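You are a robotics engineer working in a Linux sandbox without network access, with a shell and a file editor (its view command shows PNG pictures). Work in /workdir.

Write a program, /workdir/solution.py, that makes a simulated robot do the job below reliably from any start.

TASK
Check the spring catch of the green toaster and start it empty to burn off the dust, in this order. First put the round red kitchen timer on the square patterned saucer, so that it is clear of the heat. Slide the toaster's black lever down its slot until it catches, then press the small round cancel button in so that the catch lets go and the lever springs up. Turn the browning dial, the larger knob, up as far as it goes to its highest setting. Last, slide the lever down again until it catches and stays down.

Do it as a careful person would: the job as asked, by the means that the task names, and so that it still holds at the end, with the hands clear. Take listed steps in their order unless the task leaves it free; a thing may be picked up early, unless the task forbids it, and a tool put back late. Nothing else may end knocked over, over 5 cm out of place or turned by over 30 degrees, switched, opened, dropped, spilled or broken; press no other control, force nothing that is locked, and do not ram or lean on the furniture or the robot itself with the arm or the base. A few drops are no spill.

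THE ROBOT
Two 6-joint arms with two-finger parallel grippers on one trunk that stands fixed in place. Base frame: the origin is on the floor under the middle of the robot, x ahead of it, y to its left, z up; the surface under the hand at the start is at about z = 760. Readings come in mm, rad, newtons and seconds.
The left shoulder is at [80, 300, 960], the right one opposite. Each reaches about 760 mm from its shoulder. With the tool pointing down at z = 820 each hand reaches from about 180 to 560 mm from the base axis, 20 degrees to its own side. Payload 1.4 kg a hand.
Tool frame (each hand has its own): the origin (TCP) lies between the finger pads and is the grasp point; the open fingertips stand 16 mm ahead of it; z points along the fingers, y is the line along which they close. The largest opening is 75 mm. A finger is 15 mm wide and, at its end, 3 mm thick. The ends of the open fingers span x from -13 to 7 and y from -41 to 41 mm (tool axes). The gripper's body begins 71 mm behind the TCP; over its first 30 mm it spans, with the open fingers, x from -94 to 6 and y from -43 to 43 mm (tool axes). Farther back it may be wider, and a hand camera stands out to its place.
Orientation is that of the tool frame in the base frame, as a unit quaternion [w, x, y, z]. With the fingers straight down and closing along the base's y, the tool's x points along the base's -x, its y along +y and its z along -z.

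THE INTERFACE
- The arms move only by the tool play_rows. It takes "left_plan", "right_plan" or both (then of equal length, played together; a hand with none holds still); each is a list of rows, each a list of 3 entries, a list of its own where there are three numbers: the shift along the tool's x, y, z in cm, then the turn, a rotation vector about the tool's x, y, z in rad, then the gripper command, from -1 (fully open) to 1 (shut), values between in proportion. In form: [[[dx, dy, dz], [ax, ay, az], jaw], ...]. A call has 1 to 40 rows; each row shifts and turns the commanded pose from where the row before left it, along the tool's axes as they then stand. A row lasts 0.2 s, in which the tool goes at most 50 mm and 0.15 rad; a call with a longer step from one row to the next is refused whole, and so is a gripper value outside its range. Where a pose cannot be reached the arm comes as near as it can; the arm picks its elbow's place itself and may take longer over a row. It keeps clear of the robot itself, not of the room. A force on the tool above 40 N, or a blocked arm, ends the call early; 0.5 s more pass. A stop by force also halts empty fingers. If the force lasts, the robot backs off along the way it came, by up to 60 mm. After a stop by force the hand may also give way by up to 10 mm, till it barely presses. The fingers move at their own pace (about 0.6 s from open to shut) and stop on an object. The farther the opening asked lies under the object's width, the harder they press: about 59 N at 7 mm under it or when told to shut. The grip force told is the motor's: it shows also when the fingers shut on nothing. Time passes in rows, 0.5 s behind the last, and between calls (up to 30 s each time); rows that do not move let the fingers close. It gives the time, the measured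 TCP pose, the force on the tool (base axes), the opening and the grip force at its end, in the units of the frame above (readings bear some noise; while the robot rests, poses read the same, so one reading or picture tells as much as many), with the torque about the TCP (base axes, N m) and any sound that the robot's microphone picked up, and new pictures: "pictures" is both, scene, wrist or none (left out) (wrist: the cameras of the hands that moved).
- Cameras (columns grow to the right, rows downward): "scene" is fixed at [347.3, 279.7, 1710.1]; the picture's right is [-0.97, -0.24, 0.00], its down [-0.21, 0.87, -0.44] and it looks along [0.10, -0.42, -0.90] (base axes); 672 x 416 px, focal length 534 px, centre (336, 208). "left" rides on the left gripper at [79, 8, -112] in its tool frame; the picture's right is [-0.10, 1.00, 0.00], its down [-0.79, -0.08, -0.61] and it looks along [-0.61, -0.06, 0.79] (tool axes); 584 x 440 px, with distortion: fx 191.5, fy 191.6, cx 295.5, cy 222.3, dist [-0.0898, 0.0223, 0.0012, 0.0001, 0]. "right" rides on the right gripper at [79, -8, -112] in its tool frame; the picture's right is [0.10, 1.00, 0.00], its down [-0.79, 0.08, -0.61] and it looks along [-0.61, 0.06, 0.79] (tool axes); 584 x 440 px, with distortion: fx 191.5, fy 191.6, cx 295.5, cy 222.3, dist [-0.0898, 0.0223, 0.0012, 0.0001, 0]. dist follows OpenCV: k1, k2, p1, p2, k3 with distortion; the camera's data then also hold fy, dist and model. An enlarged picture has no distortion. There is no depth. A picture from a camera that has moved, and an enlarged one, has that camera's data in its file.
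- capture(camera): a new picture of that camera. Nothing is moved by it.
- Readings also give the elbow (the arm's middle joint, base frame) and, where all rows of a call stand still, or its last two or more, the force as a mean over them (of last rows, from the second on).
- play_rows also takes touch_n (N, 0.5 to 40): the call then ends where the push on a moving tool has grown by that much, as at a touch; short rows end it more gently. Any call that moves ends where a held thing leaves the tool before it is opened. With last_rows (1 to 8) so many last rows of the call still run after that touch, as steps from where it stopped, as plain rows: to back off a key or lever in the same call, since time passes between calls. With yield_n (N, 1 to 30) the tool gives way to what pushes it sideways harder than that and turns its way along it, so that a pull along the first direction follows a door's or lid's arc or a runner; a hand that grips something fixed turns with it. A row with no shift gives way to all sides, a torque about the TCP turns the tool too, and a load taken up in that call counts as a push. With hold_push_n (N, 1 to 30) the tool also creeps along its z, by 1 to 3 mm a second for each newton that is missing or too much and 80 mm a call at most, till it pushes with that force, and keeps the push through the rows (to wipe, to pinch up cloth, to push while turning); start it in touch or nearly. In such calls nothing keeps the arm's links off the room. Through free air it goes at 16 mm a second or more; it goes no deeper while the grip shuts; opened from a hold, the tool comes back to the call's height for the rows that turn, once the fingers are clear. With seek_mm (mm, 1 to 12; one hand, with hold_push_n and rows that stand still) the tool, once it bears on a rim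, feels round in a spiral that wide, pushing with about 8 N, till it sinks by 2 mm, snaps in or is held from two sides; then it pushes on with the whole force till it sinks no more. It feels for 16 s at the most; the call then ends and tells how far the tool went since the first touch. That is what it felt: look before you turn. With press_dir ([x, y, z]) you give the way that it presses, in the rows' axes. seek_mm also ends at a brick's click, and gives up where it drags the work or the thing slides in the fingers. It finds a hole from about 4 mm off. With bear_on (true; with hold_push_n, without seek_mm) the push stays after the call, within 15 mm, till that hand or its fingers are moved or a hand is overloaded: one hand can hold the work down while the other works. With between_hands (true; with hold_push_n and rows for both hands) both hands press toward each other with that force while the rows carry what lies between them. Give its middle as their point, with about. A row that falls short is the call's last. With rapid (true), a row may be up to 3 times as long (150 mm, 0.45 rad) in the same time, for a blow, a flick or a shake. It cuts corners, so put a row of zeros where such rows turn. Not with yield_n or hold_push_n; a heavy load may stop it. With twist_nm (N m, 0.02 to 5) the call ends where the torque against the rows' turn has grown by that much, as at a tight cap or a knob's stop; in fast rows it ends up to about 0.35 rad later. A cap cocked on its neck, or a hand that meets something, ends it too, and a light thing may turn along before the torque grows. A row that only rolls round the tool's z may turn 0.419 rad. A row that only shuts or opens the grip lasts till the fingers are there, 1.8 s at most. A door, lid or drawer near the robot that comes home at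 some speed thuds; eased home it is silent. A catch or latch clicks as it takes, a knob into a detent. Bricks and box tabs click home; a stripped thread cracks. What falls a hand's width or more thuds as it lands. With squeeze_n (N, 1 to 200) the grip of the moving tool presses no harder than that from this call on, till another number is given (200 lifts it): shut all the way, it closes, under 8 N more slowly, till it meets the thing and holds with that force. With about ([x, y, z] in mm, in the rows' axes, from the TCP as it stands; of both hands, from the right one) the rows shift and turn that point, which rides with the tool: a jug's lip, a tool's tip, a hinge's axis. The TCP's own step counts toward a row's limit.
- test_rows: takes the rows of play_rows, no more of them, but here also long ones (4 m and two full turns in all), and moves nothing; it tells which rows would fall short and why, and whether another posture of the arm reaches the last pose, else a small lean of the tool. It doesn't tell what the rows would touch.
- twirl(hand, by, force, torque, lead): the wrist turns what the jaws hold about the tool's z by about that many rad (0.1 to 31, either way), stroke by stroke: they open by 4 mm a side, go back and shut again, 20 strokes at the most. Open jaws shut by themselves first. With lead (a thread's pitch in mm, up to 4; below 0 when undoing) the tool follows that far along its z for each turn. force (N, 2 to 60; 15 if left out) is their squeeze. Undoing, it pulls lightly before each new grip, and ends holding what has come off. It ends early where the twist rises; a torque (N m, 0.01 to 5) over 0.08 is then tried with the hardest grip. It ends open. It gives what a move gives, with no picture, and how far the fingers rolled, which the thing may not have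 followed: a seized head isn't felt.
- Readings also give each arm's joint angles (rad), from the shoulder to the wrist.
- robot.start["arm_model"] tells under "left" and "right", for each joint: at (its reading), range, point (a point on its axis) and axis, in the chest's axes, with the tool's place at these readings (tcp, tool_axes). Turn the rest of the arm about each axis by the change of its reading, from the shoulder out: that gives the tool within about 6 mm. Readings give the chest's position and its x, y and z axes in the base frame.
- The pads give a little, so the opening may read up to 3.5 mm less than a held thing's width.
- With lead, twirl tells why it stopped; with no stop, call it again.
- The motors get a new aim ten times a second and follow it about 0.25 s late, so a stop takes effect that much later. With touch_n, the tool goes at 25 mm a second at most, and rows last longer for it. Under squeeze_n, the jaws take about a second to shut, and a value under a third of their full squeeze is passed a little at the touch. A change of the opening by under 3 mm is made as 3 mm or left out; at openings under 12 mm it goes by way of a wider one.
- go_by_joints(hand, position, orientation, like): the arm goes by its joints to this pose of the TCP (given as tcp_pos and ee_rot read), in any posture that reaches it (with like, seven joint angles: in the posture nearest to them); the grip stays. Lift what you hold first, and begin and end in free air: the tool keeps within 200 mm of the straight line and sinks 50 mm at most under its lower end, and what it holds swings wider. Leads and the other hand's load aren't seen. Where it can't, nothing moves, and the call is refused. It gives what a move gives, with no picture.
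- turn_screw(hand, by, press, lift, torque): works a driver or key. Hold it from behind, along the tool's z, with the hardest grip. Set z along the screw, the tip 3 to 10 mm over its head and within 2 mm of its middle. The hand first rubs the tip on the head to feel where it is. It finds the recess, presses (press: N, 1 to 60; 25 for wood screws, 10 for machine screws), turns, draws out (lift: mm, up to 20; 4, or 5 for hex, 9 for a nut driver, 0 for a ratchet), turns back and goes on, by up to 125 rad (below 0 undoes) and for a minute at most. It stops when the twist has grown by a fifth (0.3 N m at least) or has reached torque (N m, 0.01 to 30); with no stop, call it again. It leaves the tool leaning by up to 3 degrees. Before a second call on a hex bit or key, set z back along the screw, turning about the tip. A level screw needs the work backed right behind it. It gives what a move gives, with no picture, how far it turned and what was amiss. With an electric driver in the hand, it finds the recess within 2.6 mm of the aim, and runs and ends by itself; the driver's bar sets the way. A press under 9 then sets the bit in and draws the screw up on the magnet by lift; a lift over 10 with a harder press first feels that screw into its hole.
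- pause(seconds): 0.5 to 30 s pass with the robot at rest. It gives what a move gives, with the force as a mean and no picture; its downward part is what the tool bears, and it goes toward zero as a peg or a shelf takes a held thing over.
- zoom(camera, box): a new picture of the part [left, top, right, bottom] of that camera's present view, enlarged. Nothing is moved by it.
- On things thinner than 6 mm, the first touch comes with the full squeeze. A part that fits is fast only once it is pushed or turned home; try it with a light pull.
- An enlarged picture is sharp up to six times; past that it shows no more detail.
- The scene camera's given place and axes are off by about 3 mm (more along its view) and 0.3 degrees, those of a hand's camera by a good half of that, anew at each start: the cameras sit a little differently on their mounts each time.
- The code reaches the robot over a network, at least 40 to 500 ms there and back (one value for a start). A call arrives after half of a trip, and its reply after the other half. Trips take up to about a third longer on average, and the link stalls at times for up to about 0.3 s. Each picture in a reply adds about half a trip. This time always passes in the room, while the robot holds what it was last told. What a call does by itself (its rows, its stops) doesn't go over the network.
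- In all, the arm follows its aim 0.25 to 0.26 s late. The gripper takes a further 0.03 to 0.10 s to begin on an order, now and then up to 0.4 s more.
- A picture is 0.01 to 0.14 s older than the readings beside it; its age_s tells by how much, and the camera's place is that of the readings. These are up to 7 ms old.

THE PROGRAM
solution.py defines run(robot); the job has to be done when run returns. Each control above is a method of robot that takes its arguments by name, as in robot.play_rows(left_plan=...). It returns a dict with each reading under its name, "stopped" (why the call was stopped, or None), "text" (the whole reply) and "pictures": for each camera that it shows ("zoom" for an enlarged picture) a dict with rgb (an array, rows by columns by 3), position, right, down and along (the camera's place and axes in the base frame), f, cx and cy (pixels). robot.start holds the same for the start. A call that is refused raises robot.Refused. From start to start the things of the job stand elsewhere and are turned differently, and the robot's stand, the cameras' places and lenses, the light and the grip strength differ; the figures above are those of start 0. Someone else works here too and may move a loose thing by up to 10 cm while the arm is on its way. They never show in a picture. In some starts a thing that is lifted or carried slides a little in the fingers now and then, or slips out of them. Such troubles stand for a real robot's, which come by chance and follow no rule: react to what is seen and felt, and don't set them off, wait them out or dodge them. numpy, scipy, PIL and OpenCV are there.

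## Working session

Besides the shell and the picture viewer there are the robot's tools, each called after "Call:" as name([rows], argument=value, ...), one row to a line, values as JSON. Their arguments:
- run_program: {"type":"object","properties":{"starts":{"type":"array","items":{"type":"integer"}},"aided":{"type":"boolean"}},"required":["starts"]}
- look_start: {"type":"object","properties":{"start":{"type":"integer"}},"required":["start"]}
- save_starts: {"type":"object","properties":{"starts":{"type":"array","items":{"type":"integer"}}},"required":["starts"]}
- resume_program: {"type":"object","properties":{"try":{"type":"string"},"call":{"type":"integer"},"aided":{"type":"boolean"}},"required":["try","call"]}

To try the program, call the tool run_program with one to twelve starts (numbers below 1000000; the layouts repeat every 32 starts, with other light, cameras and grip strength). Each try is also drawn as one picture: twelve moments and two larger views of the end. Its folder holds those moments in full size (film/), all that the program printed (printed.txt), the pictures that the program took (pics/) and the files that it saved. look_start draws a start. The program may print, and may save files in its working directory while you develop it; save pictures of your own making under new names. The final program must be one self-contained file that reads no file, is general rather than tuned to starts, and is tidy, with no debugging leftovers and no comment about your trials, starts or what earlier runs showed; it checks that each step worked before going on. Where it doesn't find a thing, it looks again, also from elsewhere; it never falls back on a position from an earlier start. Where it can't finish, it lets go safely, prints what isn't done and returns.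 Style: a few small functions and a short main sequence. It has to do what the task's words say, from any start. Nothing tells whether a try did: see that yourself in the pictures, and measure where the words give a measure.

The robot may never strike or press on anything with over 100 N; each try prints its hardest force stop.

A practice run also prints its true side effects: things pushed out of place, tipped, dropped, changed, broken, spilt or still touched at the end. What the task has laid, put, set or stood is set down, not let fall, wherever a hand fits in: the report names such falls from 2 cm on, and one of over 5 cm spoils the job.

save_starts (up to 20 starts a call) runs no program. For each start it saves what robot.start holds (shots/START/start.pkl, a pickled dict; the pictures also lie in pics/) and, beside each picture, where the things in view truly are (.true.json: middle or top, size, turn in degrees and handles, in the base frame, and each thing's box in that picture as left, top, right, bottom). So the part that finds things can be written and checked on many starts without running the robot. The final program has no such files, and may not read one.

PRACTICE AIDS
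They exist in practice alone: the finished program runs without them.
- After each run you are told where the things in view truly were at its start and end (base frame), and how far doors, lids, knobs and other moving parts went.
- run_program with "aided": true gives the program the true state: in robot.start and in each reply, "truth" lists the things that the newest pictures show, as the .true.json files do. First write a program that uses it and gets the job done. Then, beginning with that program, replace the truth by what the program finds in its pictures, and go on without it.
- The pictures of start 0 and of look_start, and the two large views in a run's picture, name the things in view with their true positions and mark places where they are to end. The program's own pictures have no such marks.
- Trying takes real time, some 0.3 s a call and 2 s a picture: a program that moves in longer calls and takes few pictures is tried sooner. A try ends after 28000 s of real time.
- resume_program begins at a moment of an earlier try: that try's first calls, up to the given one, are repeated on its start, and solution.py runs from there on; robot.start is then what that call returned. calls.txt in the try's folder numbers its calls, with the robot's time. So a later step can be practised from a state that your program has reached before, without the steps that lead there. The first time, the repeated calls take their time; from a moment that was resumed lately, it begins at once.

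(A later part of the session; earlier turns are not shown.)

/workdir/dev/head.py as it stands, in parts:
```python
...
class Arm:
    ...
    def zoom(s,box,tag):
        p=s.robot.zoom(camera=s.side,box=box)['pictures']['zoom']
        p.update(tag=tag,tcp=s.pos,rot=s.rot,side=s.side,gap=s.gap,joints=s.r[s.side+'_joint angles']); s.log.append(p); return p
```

Call:
run_program(starts=[1000,1001,1002,1003,1004,1005,1006,1007,1008,1009,1010,1011])

```text
start 1000: the program ran to its end; ended at 233 s after 174 calls; force stops 0; side effects: none; picture: runs/032_start1000/film.png
truly, at the start (base frame, mm): kitchen timer middle [643.0, -130.0, 967.0], turned 91.0 degrees; square patterned saucer middle [602.0, 110.0, 768.0], turned -165.0 degrees; toaster lever middle [711.0, -130.0, 886.0], slid to -0.0 (shut 0.0, open 76.0); toaster cancel button middle [605.0, -100.0, 798.0], slid to -0.0 (shut 0.0, open 2.0); toaster browning dial middle [602.0, -160.0, 798.0], turned to 100.0 degrees (shut 0.0, open 250.0); red napkin middle [520.0, 300.0, 760.0], its own corners [[630.0, 190.0, 760.0], [630.0, 410.0, 760.0], [410.0, 410.0, 760.0], [410.0, 190.0, 760.0]], 100% lying open; dial middle [642.0, -131.0, 997.0], turned to 0.0 degrees (shut 0.0, open 355.0); green napkin middle [521.0, -601.0, 762.0], its own corners [[574.0, -655.0, 760.0], [575.0, -654.0, 761.0], [574.0, -653.0, 761.0], [571.0, -655.0, 762.0]], 26% lying open; toaster middle [742.0, -130.0, 855.0], turned -90.0 degrees; pot of thyme middle [820.0, 290.0, 896.0], turned 77.0 degrees; water jug middle [758.0, -573.0, 840.0], turned -70.0 degrees
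truly, at the end (base frame, mm): kitchen timer middle [605.0, 113.0, 781.0], turned 104.0 degrees; square patterned saucer middle [602.0, 110.0, 768.0], turned -165.0 degrees; toaster lever middle [711.0, -130.0, 811.0], slid to 75.4 (shut 0.0, open 76.0); toaster cancel button middle [605.0, -100.0, 798.0], slid to -0.0 (shut 0.0, open 2.0); toaster browning dial middle [601.0, -160.0, 798.0], turned to 250.0 degrees (shut 0.0, open 250.0); red napkin middle [520.0, 300.0, 760.0], its own corners [[630.0, 190.0, 760.0], [630.0, 410.0, 760.0], [410.0, 410.0, 760.0], [410.0, 190.0, 760.0]], 100% lying open; dial middle [605.0, 113.0, 812.0], turned to 0.0 degrees (shut 0.0, open 355.0); green napkin middle [521.0, -601.0, 762.0], its own corners [[574.0, -655.0, 760.0], [575.0, -654.0, 761.0], [574.0, -653.0, 761.0], [571.0, -655.0, 762.0]], 26% lying open; toaster middle [742.0, -130.0, 855.0], turned -90.0 degrees; pot of thyme middle [820.0, 290.0, 896.0], turned 77.0 degrees
truly, parts that move: toaster lever slides from 0 (shut) to 76 (open) mm: -0 at the start, -0 to 76 on the way, 75.4 at the end; toaster cancel button slides from 0 (shut) to 2 (open) mm: -0 at the start, -0 to 0.9 on the way, -0 at the end; toaster browning dial turns from 0 (shut) to 250 (open) degrees: 100 at the start, 100 to 250 on the way, 250 at the end; dial turns from 0 (shut) to 355 (open) degrees: 0 at the start, 0 to 0.1 on the way, 0 at the end

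start 1001: the program ran to its end; ended at 63 s after 31 calls; force stops 0; side effects: timer tipped; timer on the floor; timer was dropped, not set down; picture: runs/032_start1001/film.png
truly, at the start (base frame, mm): kitchen timer middle [593.0, -80.0, 967.0], turned 91.0 degrees; square patterned saucer middle [577.0, 96.0, 768.0], turned 99.0 degrees; toaster lever middle [661.0, -80.0, 886.0], slid to -0.0 (shut 0.0, open 76.0); toaster cancel button middle [555.0, -50.0, 798.0], slid to -0.0 (shut 0.0, open 2.0); toaster browning dial middle [552.0, -110.0, 798.0], turned to 100.0 degrees (shut 0.0, open 250.0); red napkin middle [470.0, 350.0, 760.0], its own corners [[580.0, 240.0, 760.0], [580.0, 460.0, 760.0], [360.0, 460.0, 760.0], [360.0, 240.0, 760.0]], 100% lying open; green napkin middle [471.0, -551.0, 762.0], its own corners [[524.0, -605.0, 760.0], [525.0, -604.0, 761.0], [524.0, -603.0, 761.0], [521.0, -605.0, 762.0]], 26% lying open; dial middle [592.0, -81.0, 997.0], turned to 0.0 degrees (shut 0.0, open 355.0); toaster middle [692.0, -80.0, 855.0], turned -90.0 degrees; water jug middle [708.0, -523.0, 840.0], turned -70.0 degrees; pot of thyme middle [770.0, 340.0, 896.0], turned 77.0 degrees; table fork middle [481.0, -700.0, 761.0], turned 0.0 degrees
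truly, at the end (base frame, mm): kitchen timer middle [-1510.0, -379.0, 31.0], turned -170.0 degrees; square patterned saucer middle [576.0, 96.0, 768.0], turned 99.0 degrees; toaster lever middle [661.0, -80.0, 886.0], slid to -0.0 (shut 0.0, open 76.0); toaster cancel button middle [555.0, -50.0, 798.0], slid to -0.0 (shut 0.0, open 2.0); toaster browning dial middle [552.0, -110.0, 798.0], turned to 100.0 degrees (shut 0.0, open 250.0); red napkin middle [470.0, 350.0, 760.0], its own corners [[580.0, 240.0, 760.0], [580.0, 460.0, 760.0], [360.0, 460.0, 760.0], [360.0, 240.0, 760.0]], 100% lying open; green napkin middle [471.0, -551.0, 762.0], its own corners [[524.0, -605.0, 760.0], [525.0, -604.0, 761.0], [524.0, -603.0, 761.0], [521.0, -605.0, 762.0]], 26% lying open; pot of thyme middle [770.0, 340.0, 896.0], turned 77.0 degrees; toaster middle [692.0, -80.0, 855.0], turned -90.0 degrees; water jug middle [708.0, -523.0, 840.0], turned -70.0 degrees; table fork middle [481.0, -700.0, 761.0], turned 0.0 degrees
truly, parts that move: toaster lever slides from 0 (shut) to 76 (open) mm: -0 at the start, -0 to -0 on the way, -0 at the end; toaster cancel button slides from 0 (shut) to 2 (open) mm: -0 at the start, -0 to -0 on the way, -0 at the end; toaster browning dial turns from 0 (shut) to 250 (open) degrees: 100 at the start, 100 to 100 on the way, 100 at the end; dial turns from 0 (shut) to 355 (open) degrees: 0 at the start, 0 to 0 on the way, 0 at the end
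Stopped: the timer was not found. Not done: put the timer on the saucer, try the catch, press the cancel button, turn the dial up, start the toaster, take the hands away, see that the timer is still on the saucer

start 1002: the program ran to its end; ended at 247 s after 187 calls; force stops 1, the hardest at 40 N; side effects: none; picture: runs/032_start1002/film.png
truly, at the start (base frame, mm): kitchen timer middle [593.0, -80.0, 967.0], turned 91.0 degrees; square patterned saucer middle [657.0, 152.0, 768.0], turned -171.0 degrees; toaster lever middle [661.0, -80.0, 886.0], slid to -0.0 (shut 0.0, open 76.0); toaster cancel button middle [555.0, -50.0, 798.0], slid to -0.0 (shut 0.0, open 2.0); toaster browning dial middle [552.0, -110.0, 798.0], turned to 100.0 degrees (shut 0.0, open 250.0); red napkin middle [470.0, 350.0, 760.0], its own corners [[580.0, 240.0, 760.0], [580.0, 460.0, 760.0], [360.0, 460.0, 760.0], [360.0, 240.0, 760.0]], 100% lying open; green napkin middle [471.0, -551.0, 762.0], its own corners [[524.0, -605.0, 760.0], [525.0, -604.0, 761.0], [524.0, -603.0, 761.0], [521.0, -605.0, 762.0]], 26% lying open; dial middle [592.0, -81.0, 997.0], turned to 0.0 degrees (shut 0.0, open 355.0); toaster middle [692.0, -80.0, 855.0], turned -90.0 degrees; pot of thyme middle [770.0, 340.0, 896.0], turned 77.0 degrees; water jug middle [708.0, -523.0, 840.0], turned -70.0 degrees; table fork middle [481.0, -700.0, 761.0], turned 0.0 degrees
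truly, at the end (base frame, mm): kitchen timer middle [663.0, 153.0, 781.0], turned 115.0 degrees; square patterned saucer middle [657.0, 152.0, 768.0], turned -171.0 degrees; toaster lever middle [661.0, -79.0, 811.0], slid to 75.4 (shut 0.0, open 76.0); toaster cancel button middle [555.0, -49.0, 798.0], slid to -0.0 (shut 0.0, open 2.0); toaster browning dial middle [551.0, -109.0, 798.0], turned to 250.0 degrees (shut 0.0, open 250.0); red napkin middle [470.0, 350.0, 760.0], its own corners [[580.0, 240.0, 760.0], [580.0, 460.0, 760.0], [360.0, 460.0, 760.0], [360.0, 240.0, 760.0]], 100% lying open; green napkin middle [471.0, -551.0, 762.0], its own corners [[524.0, -605.0, 760.0], [525.0, -604.0, 761.0], [524.0, -603.0, 761.0], [521.0, -605.0, 762.0]], 26% lying open; dial middle [663.0, 153.0, 812.0], turned to 0.0 degrees (shut 0.0, open 355.0); pot of thyme middle [770.0, 340.0, 896.0], turned 77.0 degrees; toaster middle [692.0, -80.0, 855.0], turned -90.0 degrees; water jug middle [708.0, -523.0, 840.0], turned -70.0 degrees; table fork middle [481.0, -700.0, 761.0], turned 0.0 degrees
truly, parts that move: toaster lever slides from 0 (shut) to 76 (open) mm: -0 at the start, -0 to 75.8 on the way, 75.4 at the end; toaster cancel button slides from 0 (shut) to 2 (open) mm: -0 at the start, -0 to 0.6 on the way, -0 at the end; toaster browning dial turns from 0 (shut) to 250 (open) degrees: 100 at the start, 100 to 250 on the way, 250 at the end; dial turns from 0 (shut) to 355 (open) degrees: 0 at the start, 0 to 0 on the way, 0 at the end

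start 1003: the program ran to its end; ended at 238 s after 193 calls; force stops 1, the hardest at 40 N; side effects: none; picture: runs/032_start1003/film.png
truly, at the start (base frame, mm): kitchen timer middle [593.0, -80.0, 967.0], turned 91.0 degrees; square patterned saucer middle [651.0, 148.0, 768.0], turned -10.0 degrees; toaster lever middle [661.0, -80.0, 886.0], slid to -0.0 (shut 0.0, open 76.0); toaster cancel button middle [555.0, -50.0, 798.0], slid to -0.0 (shut 0.0, open 2.0); toaster browning dial middle [552.0, -110.0, 798.0], turned to 100.0 degrees (shut 0.0, open 250.0); red napkin middle [470.0, 350.0, 760.0], its own corners [[580.0, 240.0, 760.0], [580.0, 460.0, 760.0], [360.0, 460.0, 760.0], [360.0, 240.0, 760.0]], 100% lying open; green napkin middle [471.0, -551.0, 762.0], its own corners [[524.0, -605.0, 760.0], [525.0, -604.0, 761.0], [524.0, -603.0, 761.0], [521.0, -605.0, 762.0]], 26% lying open; dial middle [592.0, -81.0, 997.0], turned to 0.0 degrees (shut 0.0, open 355.0); toaster middle [692.0, -80.0, 855.0], turned -90.0 degrees; water jug middle [708.0, -523.0, 840.0], turned -70.0 degrees; pot of thyme middle [770.0, 340.0, 896.0], turned 77.0 degrees; table fork middle [481.0, -700.0, 761.0], turned 0.0 degrees
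truly, at the end (base frame, mm): kitchen timer middle [657.0, 147.0, 781.0], turned 121.0 degrees; square patterned saucer middle [651.0, 148.0, 768.0], turned -10.0 degrees; toaster lever middle [661.0, -79.0, 811.0], slid to 75.4 (shut 0.0, open 76.0); toaster cancel button middle [555.0, -48.0, 798.0], slid to -0.0 (shut 0.0, open 2.0); toaster browning dial middle [551.0, -108.0, 798.0], turned to 250.0 degrees (shut 0.0, open 250.0); red napkin middle [470.0, 350.0, 760.0], its own corners [[580.0, 240.0, 760.0], [580.0, 460.0, 760.0], [360.0, 460.0, 760.0], [360.0, 240.0, 760.0]], 100% lying open; green napkin middle [471.0, -551.0, 762.0], its own corners [[524.0, -605.0, 760.0], [525.0, -604.0, 761.0], [524.0, -603.0, 761.0], [521.0, -605.0, 762.0]], 26% lying open; dial middle [657.0, 147.0, 812.0], turned to 0.0 degrees (shut 0.0, open 355.0); pot of thyme middle [770.0, 340.0, 896.0], turned 77.0 degrees; toaster middle [692.0, -79.0, 855.0], turned -90.0 degrees; water jug middle [708.0, -523.0, 840.0], turned -70.0 degrees; table fork middle [481.0, -700.0, 761.0], turned 0.0 degrees
truly, parts that move: toaster lever slides from 0 (shut) to 76 (open) mm: -0 at the start, -0 to 75.9 on the way, 75.4 at the end; toaster cancel button slides from 0 (shut) to 2 (open) mm: -0 at the start, -0 to 1.2 on the way, -0 at the end; toaster browning dial turns from 0 (shut) to 250 (open) degrees: 100 at the start, 100 to 250 on the way, 250 at the end; dial turns from 0 (shut) to 355 (open) degrees: 0 at the start, 0 to 0 on the way, 0 at the end

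start 1004: the program ran to its end; ended at 200 s after 177 calls; force stops 0; side effects: none; picture: runs/032_start1004/film.png
truly, at the start (base frame, mm): kitchen timer middle [593.0, -80.0, 967.0], turned 91.0 degrees; square patterned saucer middle [679.0, 150.0, 768.0], turned 73.0 degrees; toaster lever middle [661.0, -80.0, 886.0], slid to -0.0 (shut 0.0, open 76.0); toaster cancel button middle [555.0, -50.0, 798.0], slid to -0.0 (shut 0.0, open 2.0); toaster browning dial middle [552.0, -110.0, 798.0], turned to 100.0 degrees (shut 0.0, open 250.0); red napkin middle [470.0, 350.0, 760.0], its own corners [[580.0, 240.0, 760.0], [580.0, 460.0, 760.0], [360.0, 460.0, 760.0], [360.0, 240.0, 760.0]], 100% lying open; green napkin middle [471.0, -551.0, 762.0], its own corners [[524.0, -605.0, 760.0], [525.0, -604.0, 761.0], [524.0, -603.0, 761.0], [521.0, -605.0, 762.0]], 26% lying open; dial middle [592.0, -81.0, 997.0], turned to 0.0 degrees (shut 0.0, open 355.0); toaster middle [692.0, -80.0, 855.0], turned -90.0 degrees; water jug middle [708.0, -523.0, 840.0], turned -70.0 degrees; pot of thyme middle [770.0, 340.0, 896.0], turned 77.0 degrees; table fork middle [481.0, -700.0, 761.0], turned 0.0 degrees
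truly, at the end (base frame, mm): kitchen timer middle [681.0, 147.0, 781.0], turned 115.0 degrees; square patterned saucer middle [679.0, 150.0, 768.0], turned 73.0 degrees; toaster lever middle [661.0, -80.0, 811.0], slid to 75.4 (shut 0.0, open 76.0); toaster cancel button middle [555.0, -50.0, 798.0], slid to -0.0 (shut 0.0, open 2.0); toaster browning dial middle [551.0, -110.0, 798.0], turned to 250.0 degrees (shut 0.0, open 250.0); red napkin middle [470.0, 350.0, 760.0], its own corners [[580.0, 240.0, 760.0], [580.0, 460.0, 760.0], [360.0, 460.0, 760.0], [360.0, 240.0, 760.0]], 100% lying open; green napkin middle [471.0, -551.0, 762.0], its own corners [[524.0, -605.0, 760.0], [525.0, -604.0, 761.0], [524.0, -603.0, 761.0], [521.0, -605.0, 762.0]], 26% lying open; dial middle [681.0, 147.0, 812.0], turned to 0.0 degrees (shut 0.0, open 355.0); toaster middle [692.0, -80.0, 855.0], turned -90.0 degrees; water jug middle [708.0, -523.0, 840.0], turned -70.0 degrees; pot of thyme middle [770.0, 340.0, 896.0], turned 77.0 degrees; table fork middle [481.0, -700.0, 761.0], turned 0.0 degrees
truly, parts that move: toaster lever slides from 0 (shut) to 76 (open) mm: -0 at the start, -0 to 76 on the way, 75.4 at the end; toaster cancel button slides from 0 (shut) to 2 (open) mm: -0 at the start, -0 to 0.6 on the way, -0 at the end; toaster browning dial turns from 0 (shut) to 250 (open) degrees: 100 at the start, 99.9 to 250 on the way, 250 at the end; dial turns from 0 (shut) to 355 (open) degrees: 0 at the start, 0 to 0 on the way, 0 at the end

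start 1005: the program ran to its end; ended at 202 s after 185 calls; force stops 0; side effects: none; picture: runs/032_start1005/film.png
truly, at the start (base frame, mm): kitchen timer middle [593.0, -130.0, 967.0], turned 91.0 degrees; square patterned saucer middle [571.0, 41.0, 768.0], turned 85.0 degrees; toaster lever middle [661.0, -130.0, 886.0], slid to -0.0 (shut 0.0, open 76.0); toaster cancel button middle [555.0, -100.0, 798.0], slid to -0.0 (shut 0.0, open 2.0); toaster browning dial middle [552.0, -160.0, 798.0], turned to 100.0 degrees (shut 0.0, open 250.0); red napkin middle [470.0, 300.0, 760.0], its own corners [[580.0, 190.0, 760.0], [580.0, 410.0, 760.0], [360.0, 410.0, 760.0], [360.0, 190.0, 760.0]], 100% lying open; dial middle [592.0, -131.0, 997.0], turned to 0.0 degrees (shut 0.0, open 355.0); green napkin middle [471.0, -601.0, 762.0], its own corners [[524.0, -655.0, 760.0], [525.0, -654.0, 761.0], [524.0, -653.0, 761.0], [521.0, -655.0, 762.0]], 26% lying open; toaster middle [692.0, -130.0, 855.0], turned -90.0 degrees; pot of thyme middle [770.0, 290.0, 896.0], turned 77.0 degrees; water jug middle [708.0, -573.0, 840.0], turned -70.0 degrees
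truly, at the end (base frame, mm): kitchen timer middle [570.0, 39.0, 781.0], turned 105.0 degrees; square patterned saucer middle [571.0, 41.0, 768.0], turned 85.0 degrees; toaster lever middle [661.0, -129.0, 811.0], slid to 75.4 (shut 0.0, open 76.0); toaster cancel button middle [555.0, -99.0, 798.0], slid to -0.0 (shut 0.0, open 2.0); toaster browning dial middle [551.0, -159.0, 798.0], turned to 250.0 degrees (shut 0.0, open 250.0); red napkin middle [470.0, 300.0, 760.0], its own corners [[580.0, 190.0, 760.0], [580.0, 410.0, 760.0], [360.0, 410.0, 760.0], [360.0, 190.0, 760.0]], 100% lying open; dial middle [570.0, 39.0, 812.0], turned to 0.0 degrees (shut 0.0, open 355.0); green napkin middle [471.0, -601.0, 762.0], its own corners [[524.0, -655.0, 760.0], [525.0, -654.0, 761.0], [524.0, -653.0, 761.0], [521.0, -655.0, 762.0]], 26% lying open; toaster middle [692.0, -129.0, 855.0], turned -90.0 degrees; pot of thyme middle [770.0, 290.0, 896.0], turned 77.0 degrees; water jug middle [708.0, -573.0, 840.0], turned -70.0 degrees
truly, parts that move: toaster lever slides from 0 (shut) to 76 (open) mm: -0 at the start, -0 to 76 on the way, 75.4 at the end; toaster cancel button slides from 0 (shut) to 2 (open) mm: -0 at the start, -0 to 1.5 on the way, -0 at the end; toaster browning dial turns from 0 (shut) to 250 (open) degrees: 100 at the start, 100 to 250 on the way, 250 at the end; dial turns from 0 (shut) to 355 (open) degrees: 0 at the start, 0 to 0 on the way, 0 at the end

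start 1006: the program ran to its end; ended at 233 s after 187 calls; force stops 0; side effects: none; picture: runs/032_start1006/film.png
truly, at the start (base frame, mm): kitchen timer middle [643.0, -80.0, 967.0], turned 91.0 degrees; square patterned saucer middle [718.0, 112.0, 768.0], turned 63.0 degrees; toaster lever middle [711.0, -80.0, 886.0], slid to -0.0 (shut 0.0, open 76.0); toaster cancel button middle [605.0, -50.0, 798.0], slid to -0.0 (shut 0.0, open 2.0); toaster browning dial middle [602.0, -110.0, 798.0], turned to 100.0 degrees (shut 0.0, open 250.0); red napkin middle [520.0, 350.0, 760.0], its own corners [[630.0, 240.0, 760.0], [630.0, 460.0, 760.0], [410.0, 460.0, 760.0], [410.0, 240.0, 760.0]], 100% lying open; green napkin middle [521.0, -551.0, 762.0], its own corners [[574.0, -605.0, 760.0], [575.0, -604.0, 761.0], [574.0, -603.0, 761.0], [571.0, -605.0, 762.0]], 26% lying open; dial middle [642.0, -81.0, 997.0], turned to 0.0 degrees (shut 0.0, open 355.0); toaster middle [742.0, -80.0, 855.0], turned -90.0 degrees; water jug middle [758.0, -523.0, 840.0], turned -70.0 degrees; pot of thyme middle [820.0, 340.0, 896.0], turned 77.0 degrees; table fork middle [531.0, -700.0, 761.0], turned 0.0 degrees
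truly, at the end (base frame, mm): kitchen timer middle [716.0, 116.0, 781.0], turned 108.0 degrees; square patterned saucer middle [718.0, 112.0, 768.0], turned 63.0 degrees; toaster lever middle [711.0, -79.0, 811.0], slid to 75.4 (shut 0.0, open 76.0); toaster cancel button middle [605.0, -48.0, 798.0], slid to -0.0 (shut 0.0, open 2.0); toaster browning dial middle [601.0, -108.0, 798.0], turned to 250.0 degrees (shut 0.0, open 250.0); red napkin middle [520.0, 350.0, 760.0], its own corners [[630.0, 240.0, 760.0], [630.0, 460.0, 760.0], [410.0, 460.0, 760.0], [410.0, 240.0, 760.0]], 100% lying open; green napkin middle [521.0, -551.0, 762.0], its own corners [[574.0, -605.0, 760.0], [575.0, -604.0, 761.0], [574.0, -603.0, 761.0], [571.0, -605.0, 762.0]], 26% lying open; dial middle [716.0, 116.0, 812.0], turned to 0.0 degrees (shut 0.0, open 355.0); toaster middle [742.0, -79.0, 855.0], turned -90.0 degrees; pot of thyme middle [820.0, 340.0, 896.0], turned 77.0 degrees; water jug middle [758.0, -523.0, 840.0], turned -70.0 degrees; table fork middle [531.0, -700.0, 761.0], turned 0.0 degrees
truly, parts that move: toaster lever slides from 0 (shut) to 76 (open) mm: -0 at the start, -0 to 76 on the way, 75.4 at the end; toaster cancel button slides from 0 (shut) to 2 (open) mm: -0 at the start, -0 to 0.7 on the way, -0 at the end; toaster browning dial turns from 0 (shut) to 250 (open) degrees: 100 at the start, 100 to 250 on the way, 250 at the end; dial turns from 0 (shut) to 355 (open) degrees: 0 at the start, 0 to 0 on the way, 0 at the end

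start 1007: the program ran to its end; ended at 195 s after 182 calls; force stops 0; side effects: none; picture: runs/032_start1007/film.png
truly, at the start (base frame, mm): kitchen timer middle [593.0, -130.0, 967.0], turned 91.0 degrees; square patterned saucer middle [609.0, 85.0, 768.0], turned 86.0 degrees; toaster lever middle [661.0, -130.0, 886.0], slid to -0.0 (shut 0.0, open 76.0); toaster cancel button middle [555.0, -100.0, 798.0], slid to -0.0 (shut 0.0, open 2.0); toaster browning dial middle [552.0, -160.0, 798.0], turned to 100.0 degrees (shut 0.0, open 250.0); red napkin middle [470.0, 300.0, 760.0], its own corners [[580.0, 190.0, 760.0], [580.0, 410.0, 760.0], [360.0, 410.0, 760.0], [360.0, 190.0, 760.0]], 100% lying open; dial middle [592.0, -131.0, 997.0], turned to 0.0 degrees (shut 0.0, open 355.0); green napkin middle [471.0, -601.0, 762.0], its own corners [[524.0, -655.0, 760.0], [525.0, -654.0, 761.0], [524.0, -653.0, 761.0], [521.0, -655.0, 762.0]], 26% lying open; toaster middle [692.0, -130.0, 855.0], turned -90.0 degrees; pot of thyme middle [770.0, 290.0, 896.0], turned 77.0 degrees; water jug middle [708.0, -573.0, 840.0], turned -70.0 degrees
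truly, at the end (base frame, mm): kitchen timer middle [612.0, 85.0, 781.0], turned 107.0 degrees; square patterned saucer middle [609.0, 85.0, 768.0], turned 86.0 degrees; toaster lever middle [661.0, -129.0, 811.0], slid to 75.4 (shut 0.0, open 76.0); toaster cancel button middle [555.0, -99.0, 798.0], slid to -0.0 (shut 0.0, open 2.0); toaster browning dial middle [551.0, -159.0, 798.0], turned to 250.0 degrees (shut 0.0, open 250.0); red napkin middle [470.0, 300.0, 760.0], its own corners [[580.0, 190.0, 760.0], [580.0, 410.0, 760.0], [360.0, 410.0, 760.0], [360.0, 190.0, 760.0]], 100% lying open; dial middle [612.0, 85.0, 812.0], turned to 0.0 degrees (shut 0.0, open 355.0); green napkin middle [471.0, -601.0, 762.0], its own corners [[524.0, -655.0, 760.0], [525.0, -654.0, 761.0], [524.0, -653.0, 761.0], [521.0, -655.0, 762.0]], 26% lying open; toaster middle [692.0, -130.0, 855.0], turned -90.0 degrees; pot of thyme middle [770.0, 290.0, 896.0], turned 77.0 degrees; water jug middle [708.0, -573.0, 840.0], turned -70.0 degrees
truly, parts that move: toaster lever slides from 0 (shut) to 76 (open) mm: -0 at the start, -0 to 75.9 on the way, 75.4 at the end; toaster cancel button slides from 0 (shut) to 2 (open) mm: -0 at the start, -0 to 1.1 on the way, -0 at the end; toaster browning dial turns from 0 (shut) to 250 (open) degrees: 100 at the start, 100 to 250 on the way, 250 at the end; dial turns from 0 (shut) to 355 (open) degrees: 0 at the start, 0 to 0 on the way, 0 at the end

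start 1008: the program ran to its end; ended at 201 s after 183 calls; force stops 0; side effects: none; picture: runs/032_start1008/film.png
truly, at the start (base frame, mm): kitchen timer middle [643.0, -80.0, 967.0], turned 91.0 degrees; square patterned saucer middle [762.0, 161.0, 768.0], turned 2.0 degrees; toaster lever middle [711.0, -80.0, 886.0], slid to -0.0 (shut 0.0, open 76.0); toaster cancel button middle [605.0, -50.0, 798.0], slid to -0.0 (shut 0.0, open 2.0); toaster browning dial middle [602.0, -110.0, 798.0], turned to 100.0 degrees (shut 0.0, open 250.0); red napkin middle [520.0, 350.0, 760.0], its own corners [[630.0, 240.0, 760.0], [630.0, 460.0, 760.0], [410.0, 460.0, 760.0], [410.0, 240.0, 760.0]], 100% lying open; green napkin middle [521.0, -551.0, 762.0], its own corners [[574.0, -605.0, 760.0], [575.0, -604.0, 761.0], [574.0, -603.0, 761.0], [571.0, -605.0, 762.0]], 26% lying open; dial middle [642.0, -81.0, 997.0], turned to 0.0 degrees (shut 0.0, open 355.0); toaster middle [742.0, -80.0, 855.0], turned -90.0 degrees; water jug middle [758.0, -523.0, 840.0], turned -70.0 degrees; pot of thyme middle [820.0, 340.0, 896.0], turned 77.0 degrees; table fork middle [531.0, -700.0, 761.0], turned 0.0 degrees
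truly, at the end (base frame, mm): kitchen timer middle [764.0, 159.0, 781.0], turned 116.0 degrees; square patterned saucer middle [762.0, 161.0, 768.0], turned 2.0 degrees; toaster lever middle [711.0, -80.0, 811.0], slid to 75.4 (shut 0.0, open 76.0); toaster cancel button middle [605.0, -49.0, 798.0], slid to -0.0 (shut 0.0, open 2.0); toaster browning dial middle [601.0, -109.0, 798.0], turned to 250.0 degrees (shut 0.0, open 250.0); red napkin middle [520.0, 350.0, 760.0], its own corners [[630.0, 240.0, 760.0], [630.0, 460.0, 760.0], [410.0, 460.0, 760.0], [410.0, 240.0, 760.0]], 100% lying open; green napkin middle [521.0, -551.0, 762.0], its own corners [[574.0, -605.0, 760.0], [575.0, -604.0, 761.0], [574.0, -603.0, 761.0], [571.0, -605.0, 762.0]], 26% lying open; dial middle [764.0, 159.0, 812.0], turned to 0.0 degrees (shut 0.0, open 355.0); toaster middle [742.0, -80.0, 855.0], turned -90.0 degrees; water jug middle [758.0, -523.0, 840.0], turned -70.0 degrees; pot of thyme middle [820.0, 340.0, 896.0], turned 77.0 degrees
truly, parts that move: toaster lever slides from 0 (shut) to 76 (open) mm: -0 at the start, -0 to 75.6 on the way, 75.4 at the end; toaster cancel button slides from 0 (shut) to 2 (open) mm: -0 at the start, -0 to 1 on the way, -0 at the end; toaster browning dial turns from 0 (shut) to 250 (open) degrees: 100 at the start, 100 to 250 on the way, 250 at the end; dial turns from 0 (shut) to 355 (open) degrees: 0 at the start, 0 to 0.1 on the way, 0 at the end

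start 1009: the program ran to its end; ended at 210 s after 176 calls; force stops 0; side effects: none; picture: runs/032_start1009/film.png
truly, at the start (base frame, mm): kitchen timer middle [643.0, -130.0, 967.0], turned 91.0 degrees; square patterned saucer middle [709.0, 98.0, 768.0], turned 86.0 degrees; toaster lever middle [711.0, -130.0, 886.0], slid to -0.0 (shut 0.0, open 76.0); toaster cancel button middle [605.0, -100.0, 798.0], slid to -0.0 (shut 0.0, open 2.0); toaster browning dial middle [602.0, -160.0, 798.0], turned to 100.0 degrees (shut 0.0, open 250.0); red napkin middle [520.0, 300.0, 760.0], its own corners [[630.0, 190.0, 760.0], [630.0, 410.0, 760.0], [410.0, 410.0, 760.0], [410.0, 190.0, 760.0]], 100% lying open; dial middle [642.0, -131.0, 997.0], turned to 0.0 degrees (shut 0.0, open 355.0); green napkin middle [521.0, -601.0, 762.0], its own corners [[574.0, -655.0, 760.0], [575.0, -654.0, 761.0], [574.0, -653.0, 761.0], [571.0, -655.0, 762.0]], 26% lying open; toaster middle [742.0, -130.0, 855.0], turned -90.0 degrees; pot of thyme middle [820.0, 290.0, 896.0], turned 77.0 degrees; water jug middle [758.0, -573.0, 840.0], turned -70.0 degrees
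truly, at the end (base frame, mm): kitchen timer middle [709.0, 92.0, 781.0], turned 114.0 degrees; square patterned saucer middle [709.0, 98.0, 768.0], turned 86.0 degrees; toaster lever middle [711.0, -129.0, 811.0], slid to 75.4 (shut 0.0, open 76.0); toaster cancel button middle [605.0, -99.0, 798.0], slid to -0.0 (shut 0.0, open 2.0); toaster browning dial middle [601.0, -159.0, 798.0], turned to 250.0 degrees (shut 0.0, open 250.0); red napkin middle [520.0, 300.0, 760.0], its own corners [[630.0, 190.0, 760.0], [630.0, 410.0, 760.0], [410.0, 410.0, 760.0], [410.0, 190.0, 760.0]], 100% lying open; green napkin middle [521.0, -601.0, 762.0], its own corners [[574.0, -655.0, 760.0], [575.0, -654.0, 761.0], [574.0, -653.0, 761.0], [571.0, -655.0, 762.0]], 26% lying open; dial middle [709.0, 92.0, 812.0], turned to 0.4 degrees (shut 0.0, open 355.0); toaster middle [742.0, -130.0, 855.0], turned -90.0 degrees; pot of thyme middle [820.0, 290.0, 896.0], turned 77.0 degrees; water jug middle [758.0, -573.0, 840.0], turned -70.0 degrees
truly, parts that move: toaster lever slides from 0 (shut) to 76 (open) mm: -0 at the start, -0 to 76 on the way, 75.4 at the end; toaster cancel button slides from 0 (shut) to 2 (open) mm: -0 at the start, -0 to 1.3 on the way, -0 at the end; toaster browning dial turns from 0 (shut) to 250 (open) degrees: 100 at the start, 100 to 250 on the way, 250 at the end; dial turns from 0 (shut) to 355 (open) degrees: 0 at the start, 0 to 0.5 on the way, 0.4 at the end

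start 1010: the program ran to its end; ended at 244 s after 209 calls; force stops 0; side effects: none; picture: runs/032_start1010/film.png
truly, at the start (base frame, mm): kitchen timer middle [643.0, -80.0, 967.0], turned 91.0 degrees; square patterned saucer middle [607.0, 118.0, 768.0], turned 74.0 degrees; toaster lever middle [711.0, -80.0, 886.0], slid to -0.0 (shut 0.0, open 76.0); toaster cancel button middle [605.0, -50.0, 798.0], slid to -0.0 (shut 0.0, open 2.0); toaster browning dial middle [602.0, -110.0, 798.0], turned to 100.0 degrees (shut 0.0, open 250.0); red napkin middle [520.0, 350.0, 760.0], its own corners [[630.0, 240.0, 760.0], [630.0, 460.0, 760.0], [410.0, 460.0, 760.0], [410.0, 240.0, 760.0]], 100% lying open; green napkin middle [521.0, -551.0, 762.0], its own corners [[574.0, -605.0, 760.0], [575.0, -604.0, 761.0], [574.0, -603.0, 761.0], [571.0, -605.0, 762.0]], 26% lying open; dial middle [642.0, -81.0, 997.0], turned to 0.0 degrees (shut 0.0, open 355.0); toaster middle [742.0, -80.0, 855.0], turned -90.0 degrees; water jug middle [758.0, -523.0, 840.0], turned -70.0 degrees; pot of thyme middle [820.0, 340.0, 896.0], turned 77.0 degrees; table fork middle [531.0, -700.0, 761.0], turned 0.0 degrees
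truly, at the end (base frame, mm): kitchen timer middle [611.0, 117.0, 781.0], turned 105.0 degrees; square patterned saucer middle [607.0, 118.0, 768.0], turned 74.0 degrees; toaster lever middle [711.0, -79.0, 811.0], slid to 75.4 (shut 0.0, open 76.0); toaster cancel button middle [605.0, -49.0, 798.0], slid to -0.0 (shut 0.0, open 2.0); toaster browning dial middle [601.0, -109.0, 798.0], turned to 250.0 degrees (shut 0.0, open 250.0); red napkin middle [520.0, 350.0, 760.0], its own corners [[630.0, 240.0, 760.0], [630.0, 460.0, 760.0], [410.0, 460.0, 760.0], [410.0, 240.0, 760.0]], 100% lying open; dial middle [611.0, 117.0, 812.0], turned to 0.1 degrees (shut 0.0, open 355.0); green napkin middle [521.0, -551.0, 762.0], its own corners [[574.0, -605.0, 760.0], [575.0, -604.0, 761.0], [574.0, -603.0, 761.0], [571.0, -605.0, 762.0]], 26% lying open; toaster middle [742.0, -79.0, 855.0], turned -90.0 degrees; water jug middle [758.0, -523.0, 840.0], turned -70.0 degrees; pot of thyme middle [820.0, 340.0, 896.0], turned 77.0 degrees; table fork middle [531.0, -700.0, 761.0], turned 0.0 degrees
truly, parts that move: toaster lever slides from 0 (shut) to 76 (open) mm: -0 at the start, -0 to 75.9 on the way, 75.4 at the end; toaster cancel button slides from 0 (shut) to 2 (open) mm: -0 at the start, -0 to 1.7 on the way, -0 at the end; toaster browning dial turns from 0 (shut) to 250 (open) degrees: 100 at the start, 100 to 250 on the way, 250 at the end; dial turns from 0 (shut) to 355 (open) degrees: 0 at the start, 0 to 0.1 on the way, 0.1 at the end

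start 1011: the program ran to its end; ended at 215 s after 184 calls; force stops 1, the hardest at 43 N; side effects: none; picture: runs/032_start1011/film.png
truly, at the start (base frame, mm): kitchen timer middle [593.0, -130.0, 967.0], turned 91.0 degrees; square patterned saucer middle [653.0, 66.0, 768.0], turned -74.0 degrees; toaster lever middle [661.0, -130.0, 886.0], slid to -0.0 (shut 0.0, open 76.0); toaster cancel button middle [555.0, -100.0, 798.0], slid to -0.0 (shut 0.0, open 2.0); toaster browning dial middle [552.0, -160.0, 798.0], turned to 100.0 degrees (shut 0.0, open 250.0); red napkin middle [470.0, 300.0, 760.0], its own corners [[580.0, 190.0, 760.0], [580.0, 410.0, 760.0], [360.0, 410.0, 760.0], [360.0, 190.0, 760.0]], 100% lying open; dial middle [592.0, -131.0, 997.0], turned to 0.0 degrees (shut 0.0, open 355.0); green napkin middle [471.0, -601.0, 762.0], its own corners [[524.0, -655.0, 760.0], [525.0, -654.0, 761.0], [524.0, -653.0, 761.0], [521.0, -655.0, 762.0]], 26% lying open; toaster middle [692.0, -130.0, 855.0], turned -90.0 degrees; pot of thyme middle [770.0, 290.0, 896.0], turned 77.0 degrees; water jug middle [708.0, -573.0, 840.0], turned -70.0 degrees
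truly, at the end (base frame, mm): kitchen timer middle [654.0, 71.0, 781.0], turned 106.0 degrees; square patterned saucer middle [653.0, 66.0, 768.0], turned -74.0 degrees; toaster lever middle [661.0, -129.0, 811.0], slid to 75.4 (shut 0.0, open 76.0); toaster cancel button middle [555.0, -97.0, 798.0], slid to -0.0 (shut 0.0, open 2.0); toaster browning dial middle [551.0, -157.0, 798.0], turned to 250.0 degrees (shut 0.0, open 250.0); red napkin middle [470.0, 300.0, 760.0], its own corners [[580.0, 190.0, 760.0], [580.0, 410.0, 760.0], [360.0, 410.0, 760.0], [360.0, 190.0, 760.0]], 100% lying open; green napkin middle [471.0, -601.0, 762.0], its own corners [[524.0, -655.0, 760.0], [525.0, -654.0, 761.0], [524.0, -653.0, 761.0], [521.0, -655.0, 762.0]], 26% lying open; toaster middle [692.0, -129.0, 855.0], turned -91.0 degrees; dial middle [654.0, 71.0, 812.0], turned to 0.0 degrees (shut 0.0, open 355.0); pot of thyme middle [770.0, 290.0, 896.0], turned 77.0 degrees; water jug middle [708.0, -573.0, 840.0], turned -70.0 degrees
truly, parts that move: toaster lever slides from 0 (shut) to 76 (open) mm: -0 at the start, -0 to 76 on the way, 75.4 at the end; toaster cancel button slides from 0 (shut) to 2 (open) mm: -0 at the start, -0 to 0.8 on the way, -0 at the end; toaster browning dial turns from 0 (shut) to 250 (open) degrees: 100 at the start, 99.8 to 250 on the way, 250 at the end; dial turns from 0 (shut) to 355 (open) degrees: 0 at the start, 0 to 0 on the way, 0 at the end
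```

```bash
cd /workdir; cp solution.py dev/final_032.py; cat runs/032_start1001/calls.txt | tr '\n' ';'; echo; ls runs/032_start1001/pics | grep png | tr '\n' ' '; ls runs/032_start1001/film
```

```text
1 0.3 s zoom;2 1.0 s zoom;3 1.7 s capture;4 2.3 s capture;5 6.9 s play_rows;6 7.3 s zoom;7 9.3 s play_rows;8 10.5 s play_rows;9 10.9 s zoom;10 12.7 s play_rows;11 14.3 s play_rows;12 15.9 s play_rows;13 18.1 s play_rows;14 19.8 s play_rows;15 23.0 s play_rows;16 24.5 s play_rows;17 25.6 s play_rows;18 27.6 s play_rows;19 31.3 s play_rows;20 31.7 s capture;21 32.4 s capture;22 38.2 s play_rows;23 38.7 s zoom;24 40.2 s play_rows;25 42.1 s play_rows;26 47.7 s play_rows;27 53.3 s play_rows;28 53.7 s zoom;29 55.1 s play_rows;30 57.0 s play_rows;31 62.5 s play_rows;
000_left.png 000_right.png 000_scene.png 001_zoom.png 002_zoom.png 003_scene.png 004_scene.png 006_zoom.png 010_zoom.png 024_scene.png 025_scene.png 028_zoom.png 035_zoom.png 00_0s.png
01_2s.png
02_2s.png
03_16s.png
04_23s.png
05_31s.png
06_32s.png
07_32s.png
08_38s.png
09_53s.png
10_63s.png
11_63s.png
```

View /workdir/runs/032_start1001/film.png

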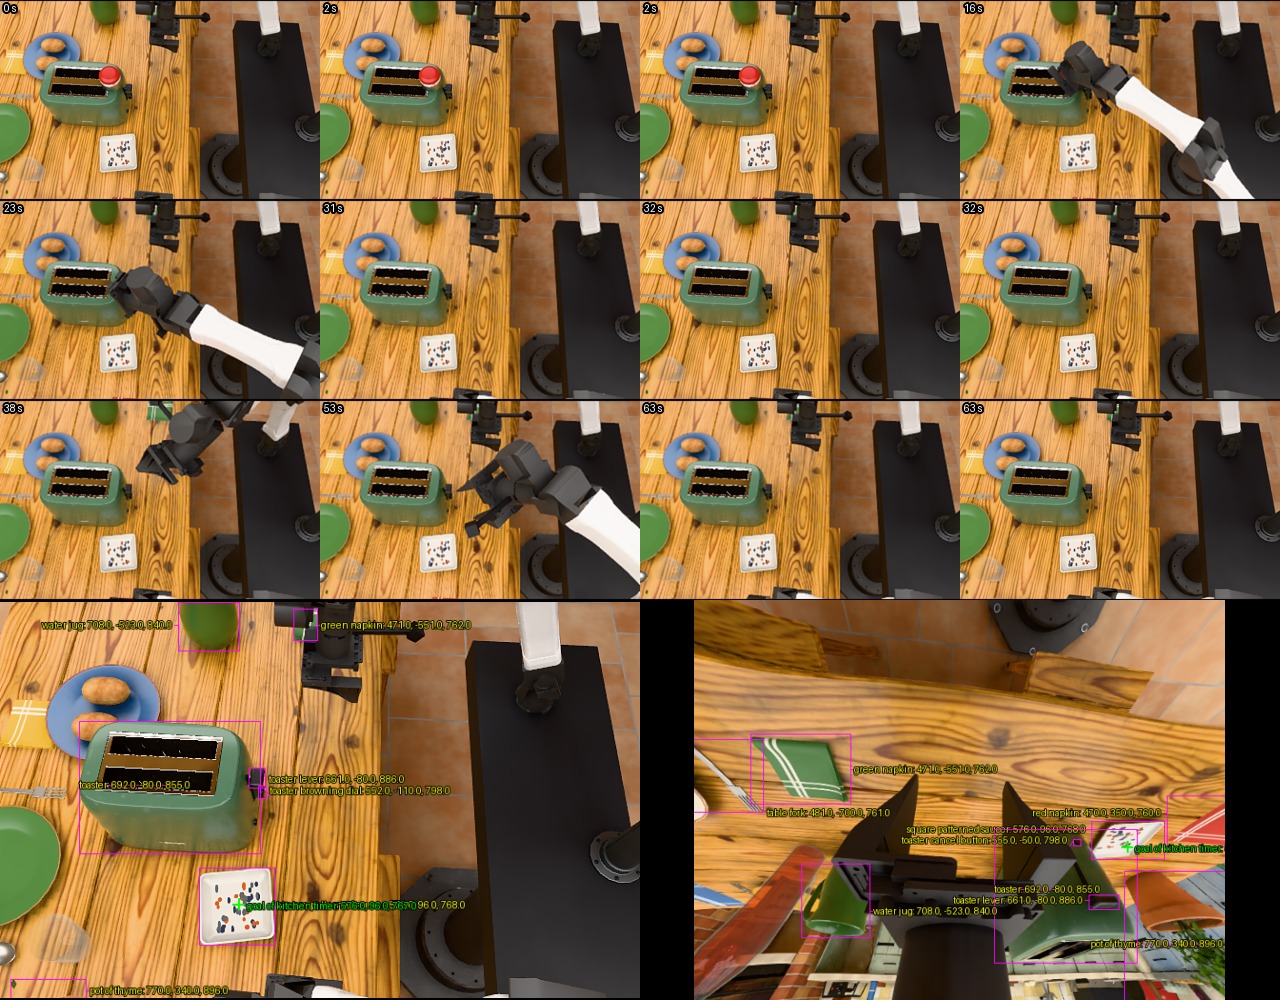

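```bash
cd /workdir; cat > solution.py <<'E'
from PIL import Image
def run(robot):
    print(*[l for l in robot.start["text"].split("\n") if not l.startswith(("right","chest"))],sep="\n")
    for n,(c,b) in enumerate([("left",[165,50,425,300]),("right",[300,150,584,440])]):
        r=robot.zoom(camera=c,box=b)
        Image.fromarray(r["pictures"]["zoom"]["rgb"]).save(f"j{n}.png")
E
```

```text
(no output)
```

Call:
resume_program(try="032_start1001", call=14)

```text
start 1001: the program ran to its end; ended at 22 s after 2 calls; force stops 0; side effects: timer is still touched; timer/top is still touched; picture: runs/033_start1001/film.png
truly, at the start (base frame, mm): kitchen timer middle [593.0, -80.0, 967.0], turned 91.0 degrees; square patterned saucer middle [577.0, 96.0, 768.0], turned 99.0 degrees; toaster lever middle [661.0, -80.0, 886.0], slid to -0.0 (shut 0.0, open 76.0); toaster cancel button middle [555.0, -50.0, 798.0], slid to -0.0 (shut 0.0, open 2.0); toaster browning dial middle [552.0, -110.0, 798.0], turned to 100.0 degrees (shut 0.0, open 250.0); red napkin middle [470.0, 350.0, 760.0], its own corners [[580.0, 240.0, 760.0], [580.0, 460.0, 760.0], [360.0, 460.0, 760.0], [360.0, 240.0, 760.0]], 100% lying open; green napkin middle [471.0, -551.0, 762.0], its own corners [[524.0, -605.0, 760.0], [525.0, -604.0, 761.0], [524.0, -603.0, 761.0], [521.0, -605.0, 762.0]], 26% lying open; dial middle [592.0, -81.0, 997.0], turned to 0.0 degrees (shut 0.0, open 355.0); toaster middle [692.0, -80.0, 855.0], turned -90.0 degrees; water jug middle [708.0, -523.0, 840.0], turned -70.0 degrees; pot of thyme middle [770.0, 340.0, 896.0], turned 77.0 degrees; table fork middle [481.0, -700.0, 761.0], turned 0.0 degrees
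truly, at the end (base frame, mm): kitchen timer middle [589.0, -81.0, 1009.0], turned 90.0 degrees; square patterned saucer middle [577.0, 96.0, 768.0], turned 99.0 degrees; toaster lever middle [661.0, -80.0, 886.0], slid to -0.0 (shut 0.0, open 76.0); toaster cancel button middle [555.0, -50.0, 798.0], slid to -0.0 (shut 0.0, open 2.0); toaster browning dial middle [552.0, -110.0, 798.0], turned to 100.0 degrees (shut 0.0, open 250.0); dial middle [586.0, -79.0, 1039.0], turned to 0.0 degrees (shut 0.0, open 355.0); toaster middle [692.0, -80.0, 855.0], turned -90.0 degrees; green napkin middle [471.0, -551.0, 762.0], its own corners [[524.0, -605.0, 760.0], [525.0, -604.0, 761.0], [524.0, -603.0, 761.0], [521.0, -605.0, 762.0]], 26% lying open; water jug middle [708.0, -523.0, 840.0], turned -70.0 degrees; bread roll middle [890.0, -235.0, 788.0]; tumbler middle [840.0, 180.0, 806.0], turned -38.0 degrees; table fork middle [481.0, -700.0, 761.0], turned 0.0 degrees; earthenware plate middle [890.0, -280.0, 770.0], turned 149.0 degrees; bread roll middle [890.0, -320.0, 788.0]
truly, parts that move: toaster lever slides from 0 (shut) to 76 (open) mm: -0 at the start, -0 to -0 on the way, -0 at the end; toaster cancel button slides from 0 (shut) to 2 (open) mm: -0 at the start, -0 to -0 on the way, -0 at the end; toaster browning dial turns from 0 (shut) to 250 (open) degrees: 100 at the start, 100 to 100 on the way, 100 at the end; dial turns from 0 (shut) to 355 (open) degrees: 0 at the start, 0 to 0 on the way, 0 at the end
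clock: 19.8
left_tcp_pos: [588.9, -79.8, 1027.1]
left_ee_rot: [0.485, 0.267, 0.816, -0.166]
left_contact_force: [-3.0, 1.5, -4.4]
left_ft_torque: [-0.03, -0.02, 0.01]
left_finger_gap: 61.5
left_grasp_force: 33.9
left_joint angles: [0.616, 0.812, 0.0, 0.846, 0.41, 1.545, 0.0]
left_elbow: [233.0, 177.9, 1141.7]
left joints allow a turn about the tool's z of: [2.094, -2.094]
```

Call:
resume_program(try="032_start1001", call=15)

```text
start 1001: the program ran to its end; ended at 24 s after 2 calls; force stops 0; side effects: timer tipped; timer on the floor; timer was dropped, not set down; picture: runs/034_start1001/film.png
truly, at the start (base frame, mm): kitchen timer middle [593.0, -80.0, 967.0], turned 91.0 degrees; square patterned saucer middle [577.0, 96.0, 768.0], turned 99.0 degrees; toaster lever middle [661.0, -80.0, 886.0], slid to -0.0 (shut 0.0, open 76.0); toaster cancel button middle [555.0, -50.0, 798.0], slid to -0.0 (shut 0.0, open 2.0); toaster browning dial middle [552.0, -110.0, 798.0], turned to 100.0 degrees (shut 0.0, open 250.0); red napkin middle [470.0, 350.0, 760.0], its own corners [[580.0, 240.0, 760.0], [580.0, 460.0, 760.0], [360.0, 460.0, 760.0], [360.0, 240.0, 760.0]], 100% lying open; green napkin middle [471.0, -551.0, 762.0], its own corners [[524.0, -605.0, 760.0], [525.0, -604.0, 761.0], [524.0, -603.0, 761.0], [521.0, -605.0, 762.0]], 26% lying open; dial middle [592.0, -81.0, 997.0], turned to 0.0 degrees (shut 0.0, open 355.0); toaster middle [692.0, -80.0, 855.0], turned -90.0 degrees; water jug middle [708.0, -523.0, 840.0], turned -70.0 degrees; pot of thyme middle [770.0, 340.0, 896.0], turned 77.0 degrees; table fork middle [481.0, -700.0, 761.0], turned 0.0 degrees
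truly, at the end (base frame, mm): kitchen timer middle [-925.0, -122.0, 31.0], turned 23.0 degrees; square patterned saucer middle [576.0, 96.0, 768.0], turned 99.0 degrees; toaster lever middle [661.0, -80.0, 886.0], slid to -0.0 (shut 0.0, open 76.0); toaster cancel button middle [555.0, -50.0, 798.0], slid to -0.0 (shut 0.0, open 2.0); toaster middle [692.0, -80.0, 855.0], turned -90.0 degrees; green napkin middle [471.0, -551.0, 762.0], its own corners [[524.0, -605.0, 760.0], [525.0, -604.0, 761.0], [524.0, -603.0, 761.0], [521.0, -605.0, 762.0]], 26% lying open; water jug middle [708.0, -523.0, 840.0], turned -70.0 degrees; tumbler middle [840.0, 180.0, 806.0], turned -38.0 degrees; table fork middle [481.0, -700.0, 761.0], turned 0.0 degrees; pot of thyme middle [770.0, 340.0, 896.0], turned 77.0 degrees
truly, parts that move: toaster lever slides from 0 (shut) to 76 (open) mm: -0 at the start, -0 to -0 on the way, -0 at the end; toaster cancel button slides from 0 (shut) to 2 (open) mm: -0 at the start, -0 to -0 on the way, -0 at the end; toaster browning dial turns from 0 (shut) to 250 (open) degrees: 100 at the start, 100 to 100 on the way, 100 at the end; dial turns from 0 (shut) to 355 (open) degrees: 0 at the start, 0 to 0 on the way, 0 at the end
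clock: 23.0
left_tcp_pos: [551.0, 10.6, 1048.3]
left_ee_rot: [0.505, 0.217, 0.823, -0.144]
left_contact_force: [-0.5, -0.4, -1.1]
left_ft_torque: [-0.06, -0.04, 0.01]
left_finger_gap: 4.2
left_grasp_force: 0.1
left_joint angles: [0.531, 0.4, 0.0, 1.44, 0.197, 1.566, 0.017]
left_elbow: [166.0, 237.9, 1202.7]
left joints allow a turn about the tool's z of: [2.094, -1.92]
heard: thud, thud
stopped in row 5 (left hand): the held thing left the tool; the commanded pose is now the measured one
```

```bash
cd /workdir; cp dev/final_032.py solution.py; python3 -c "
from PIL import Image
import glob
ims=[Image.open(f) for f in sorted(glob.glob('runs/03[34]_start1001/j0.png'))]
W=sum(i.size[0] for i in ims);H=max(i.size[1] for i in ims)
o=Image.new('RGB',(W,H));x=0
for i in ims:o.paste(i,(x,0));x+=i.size[0]
o.save('/tmp/o.png')"
```

```text
(no output)
```

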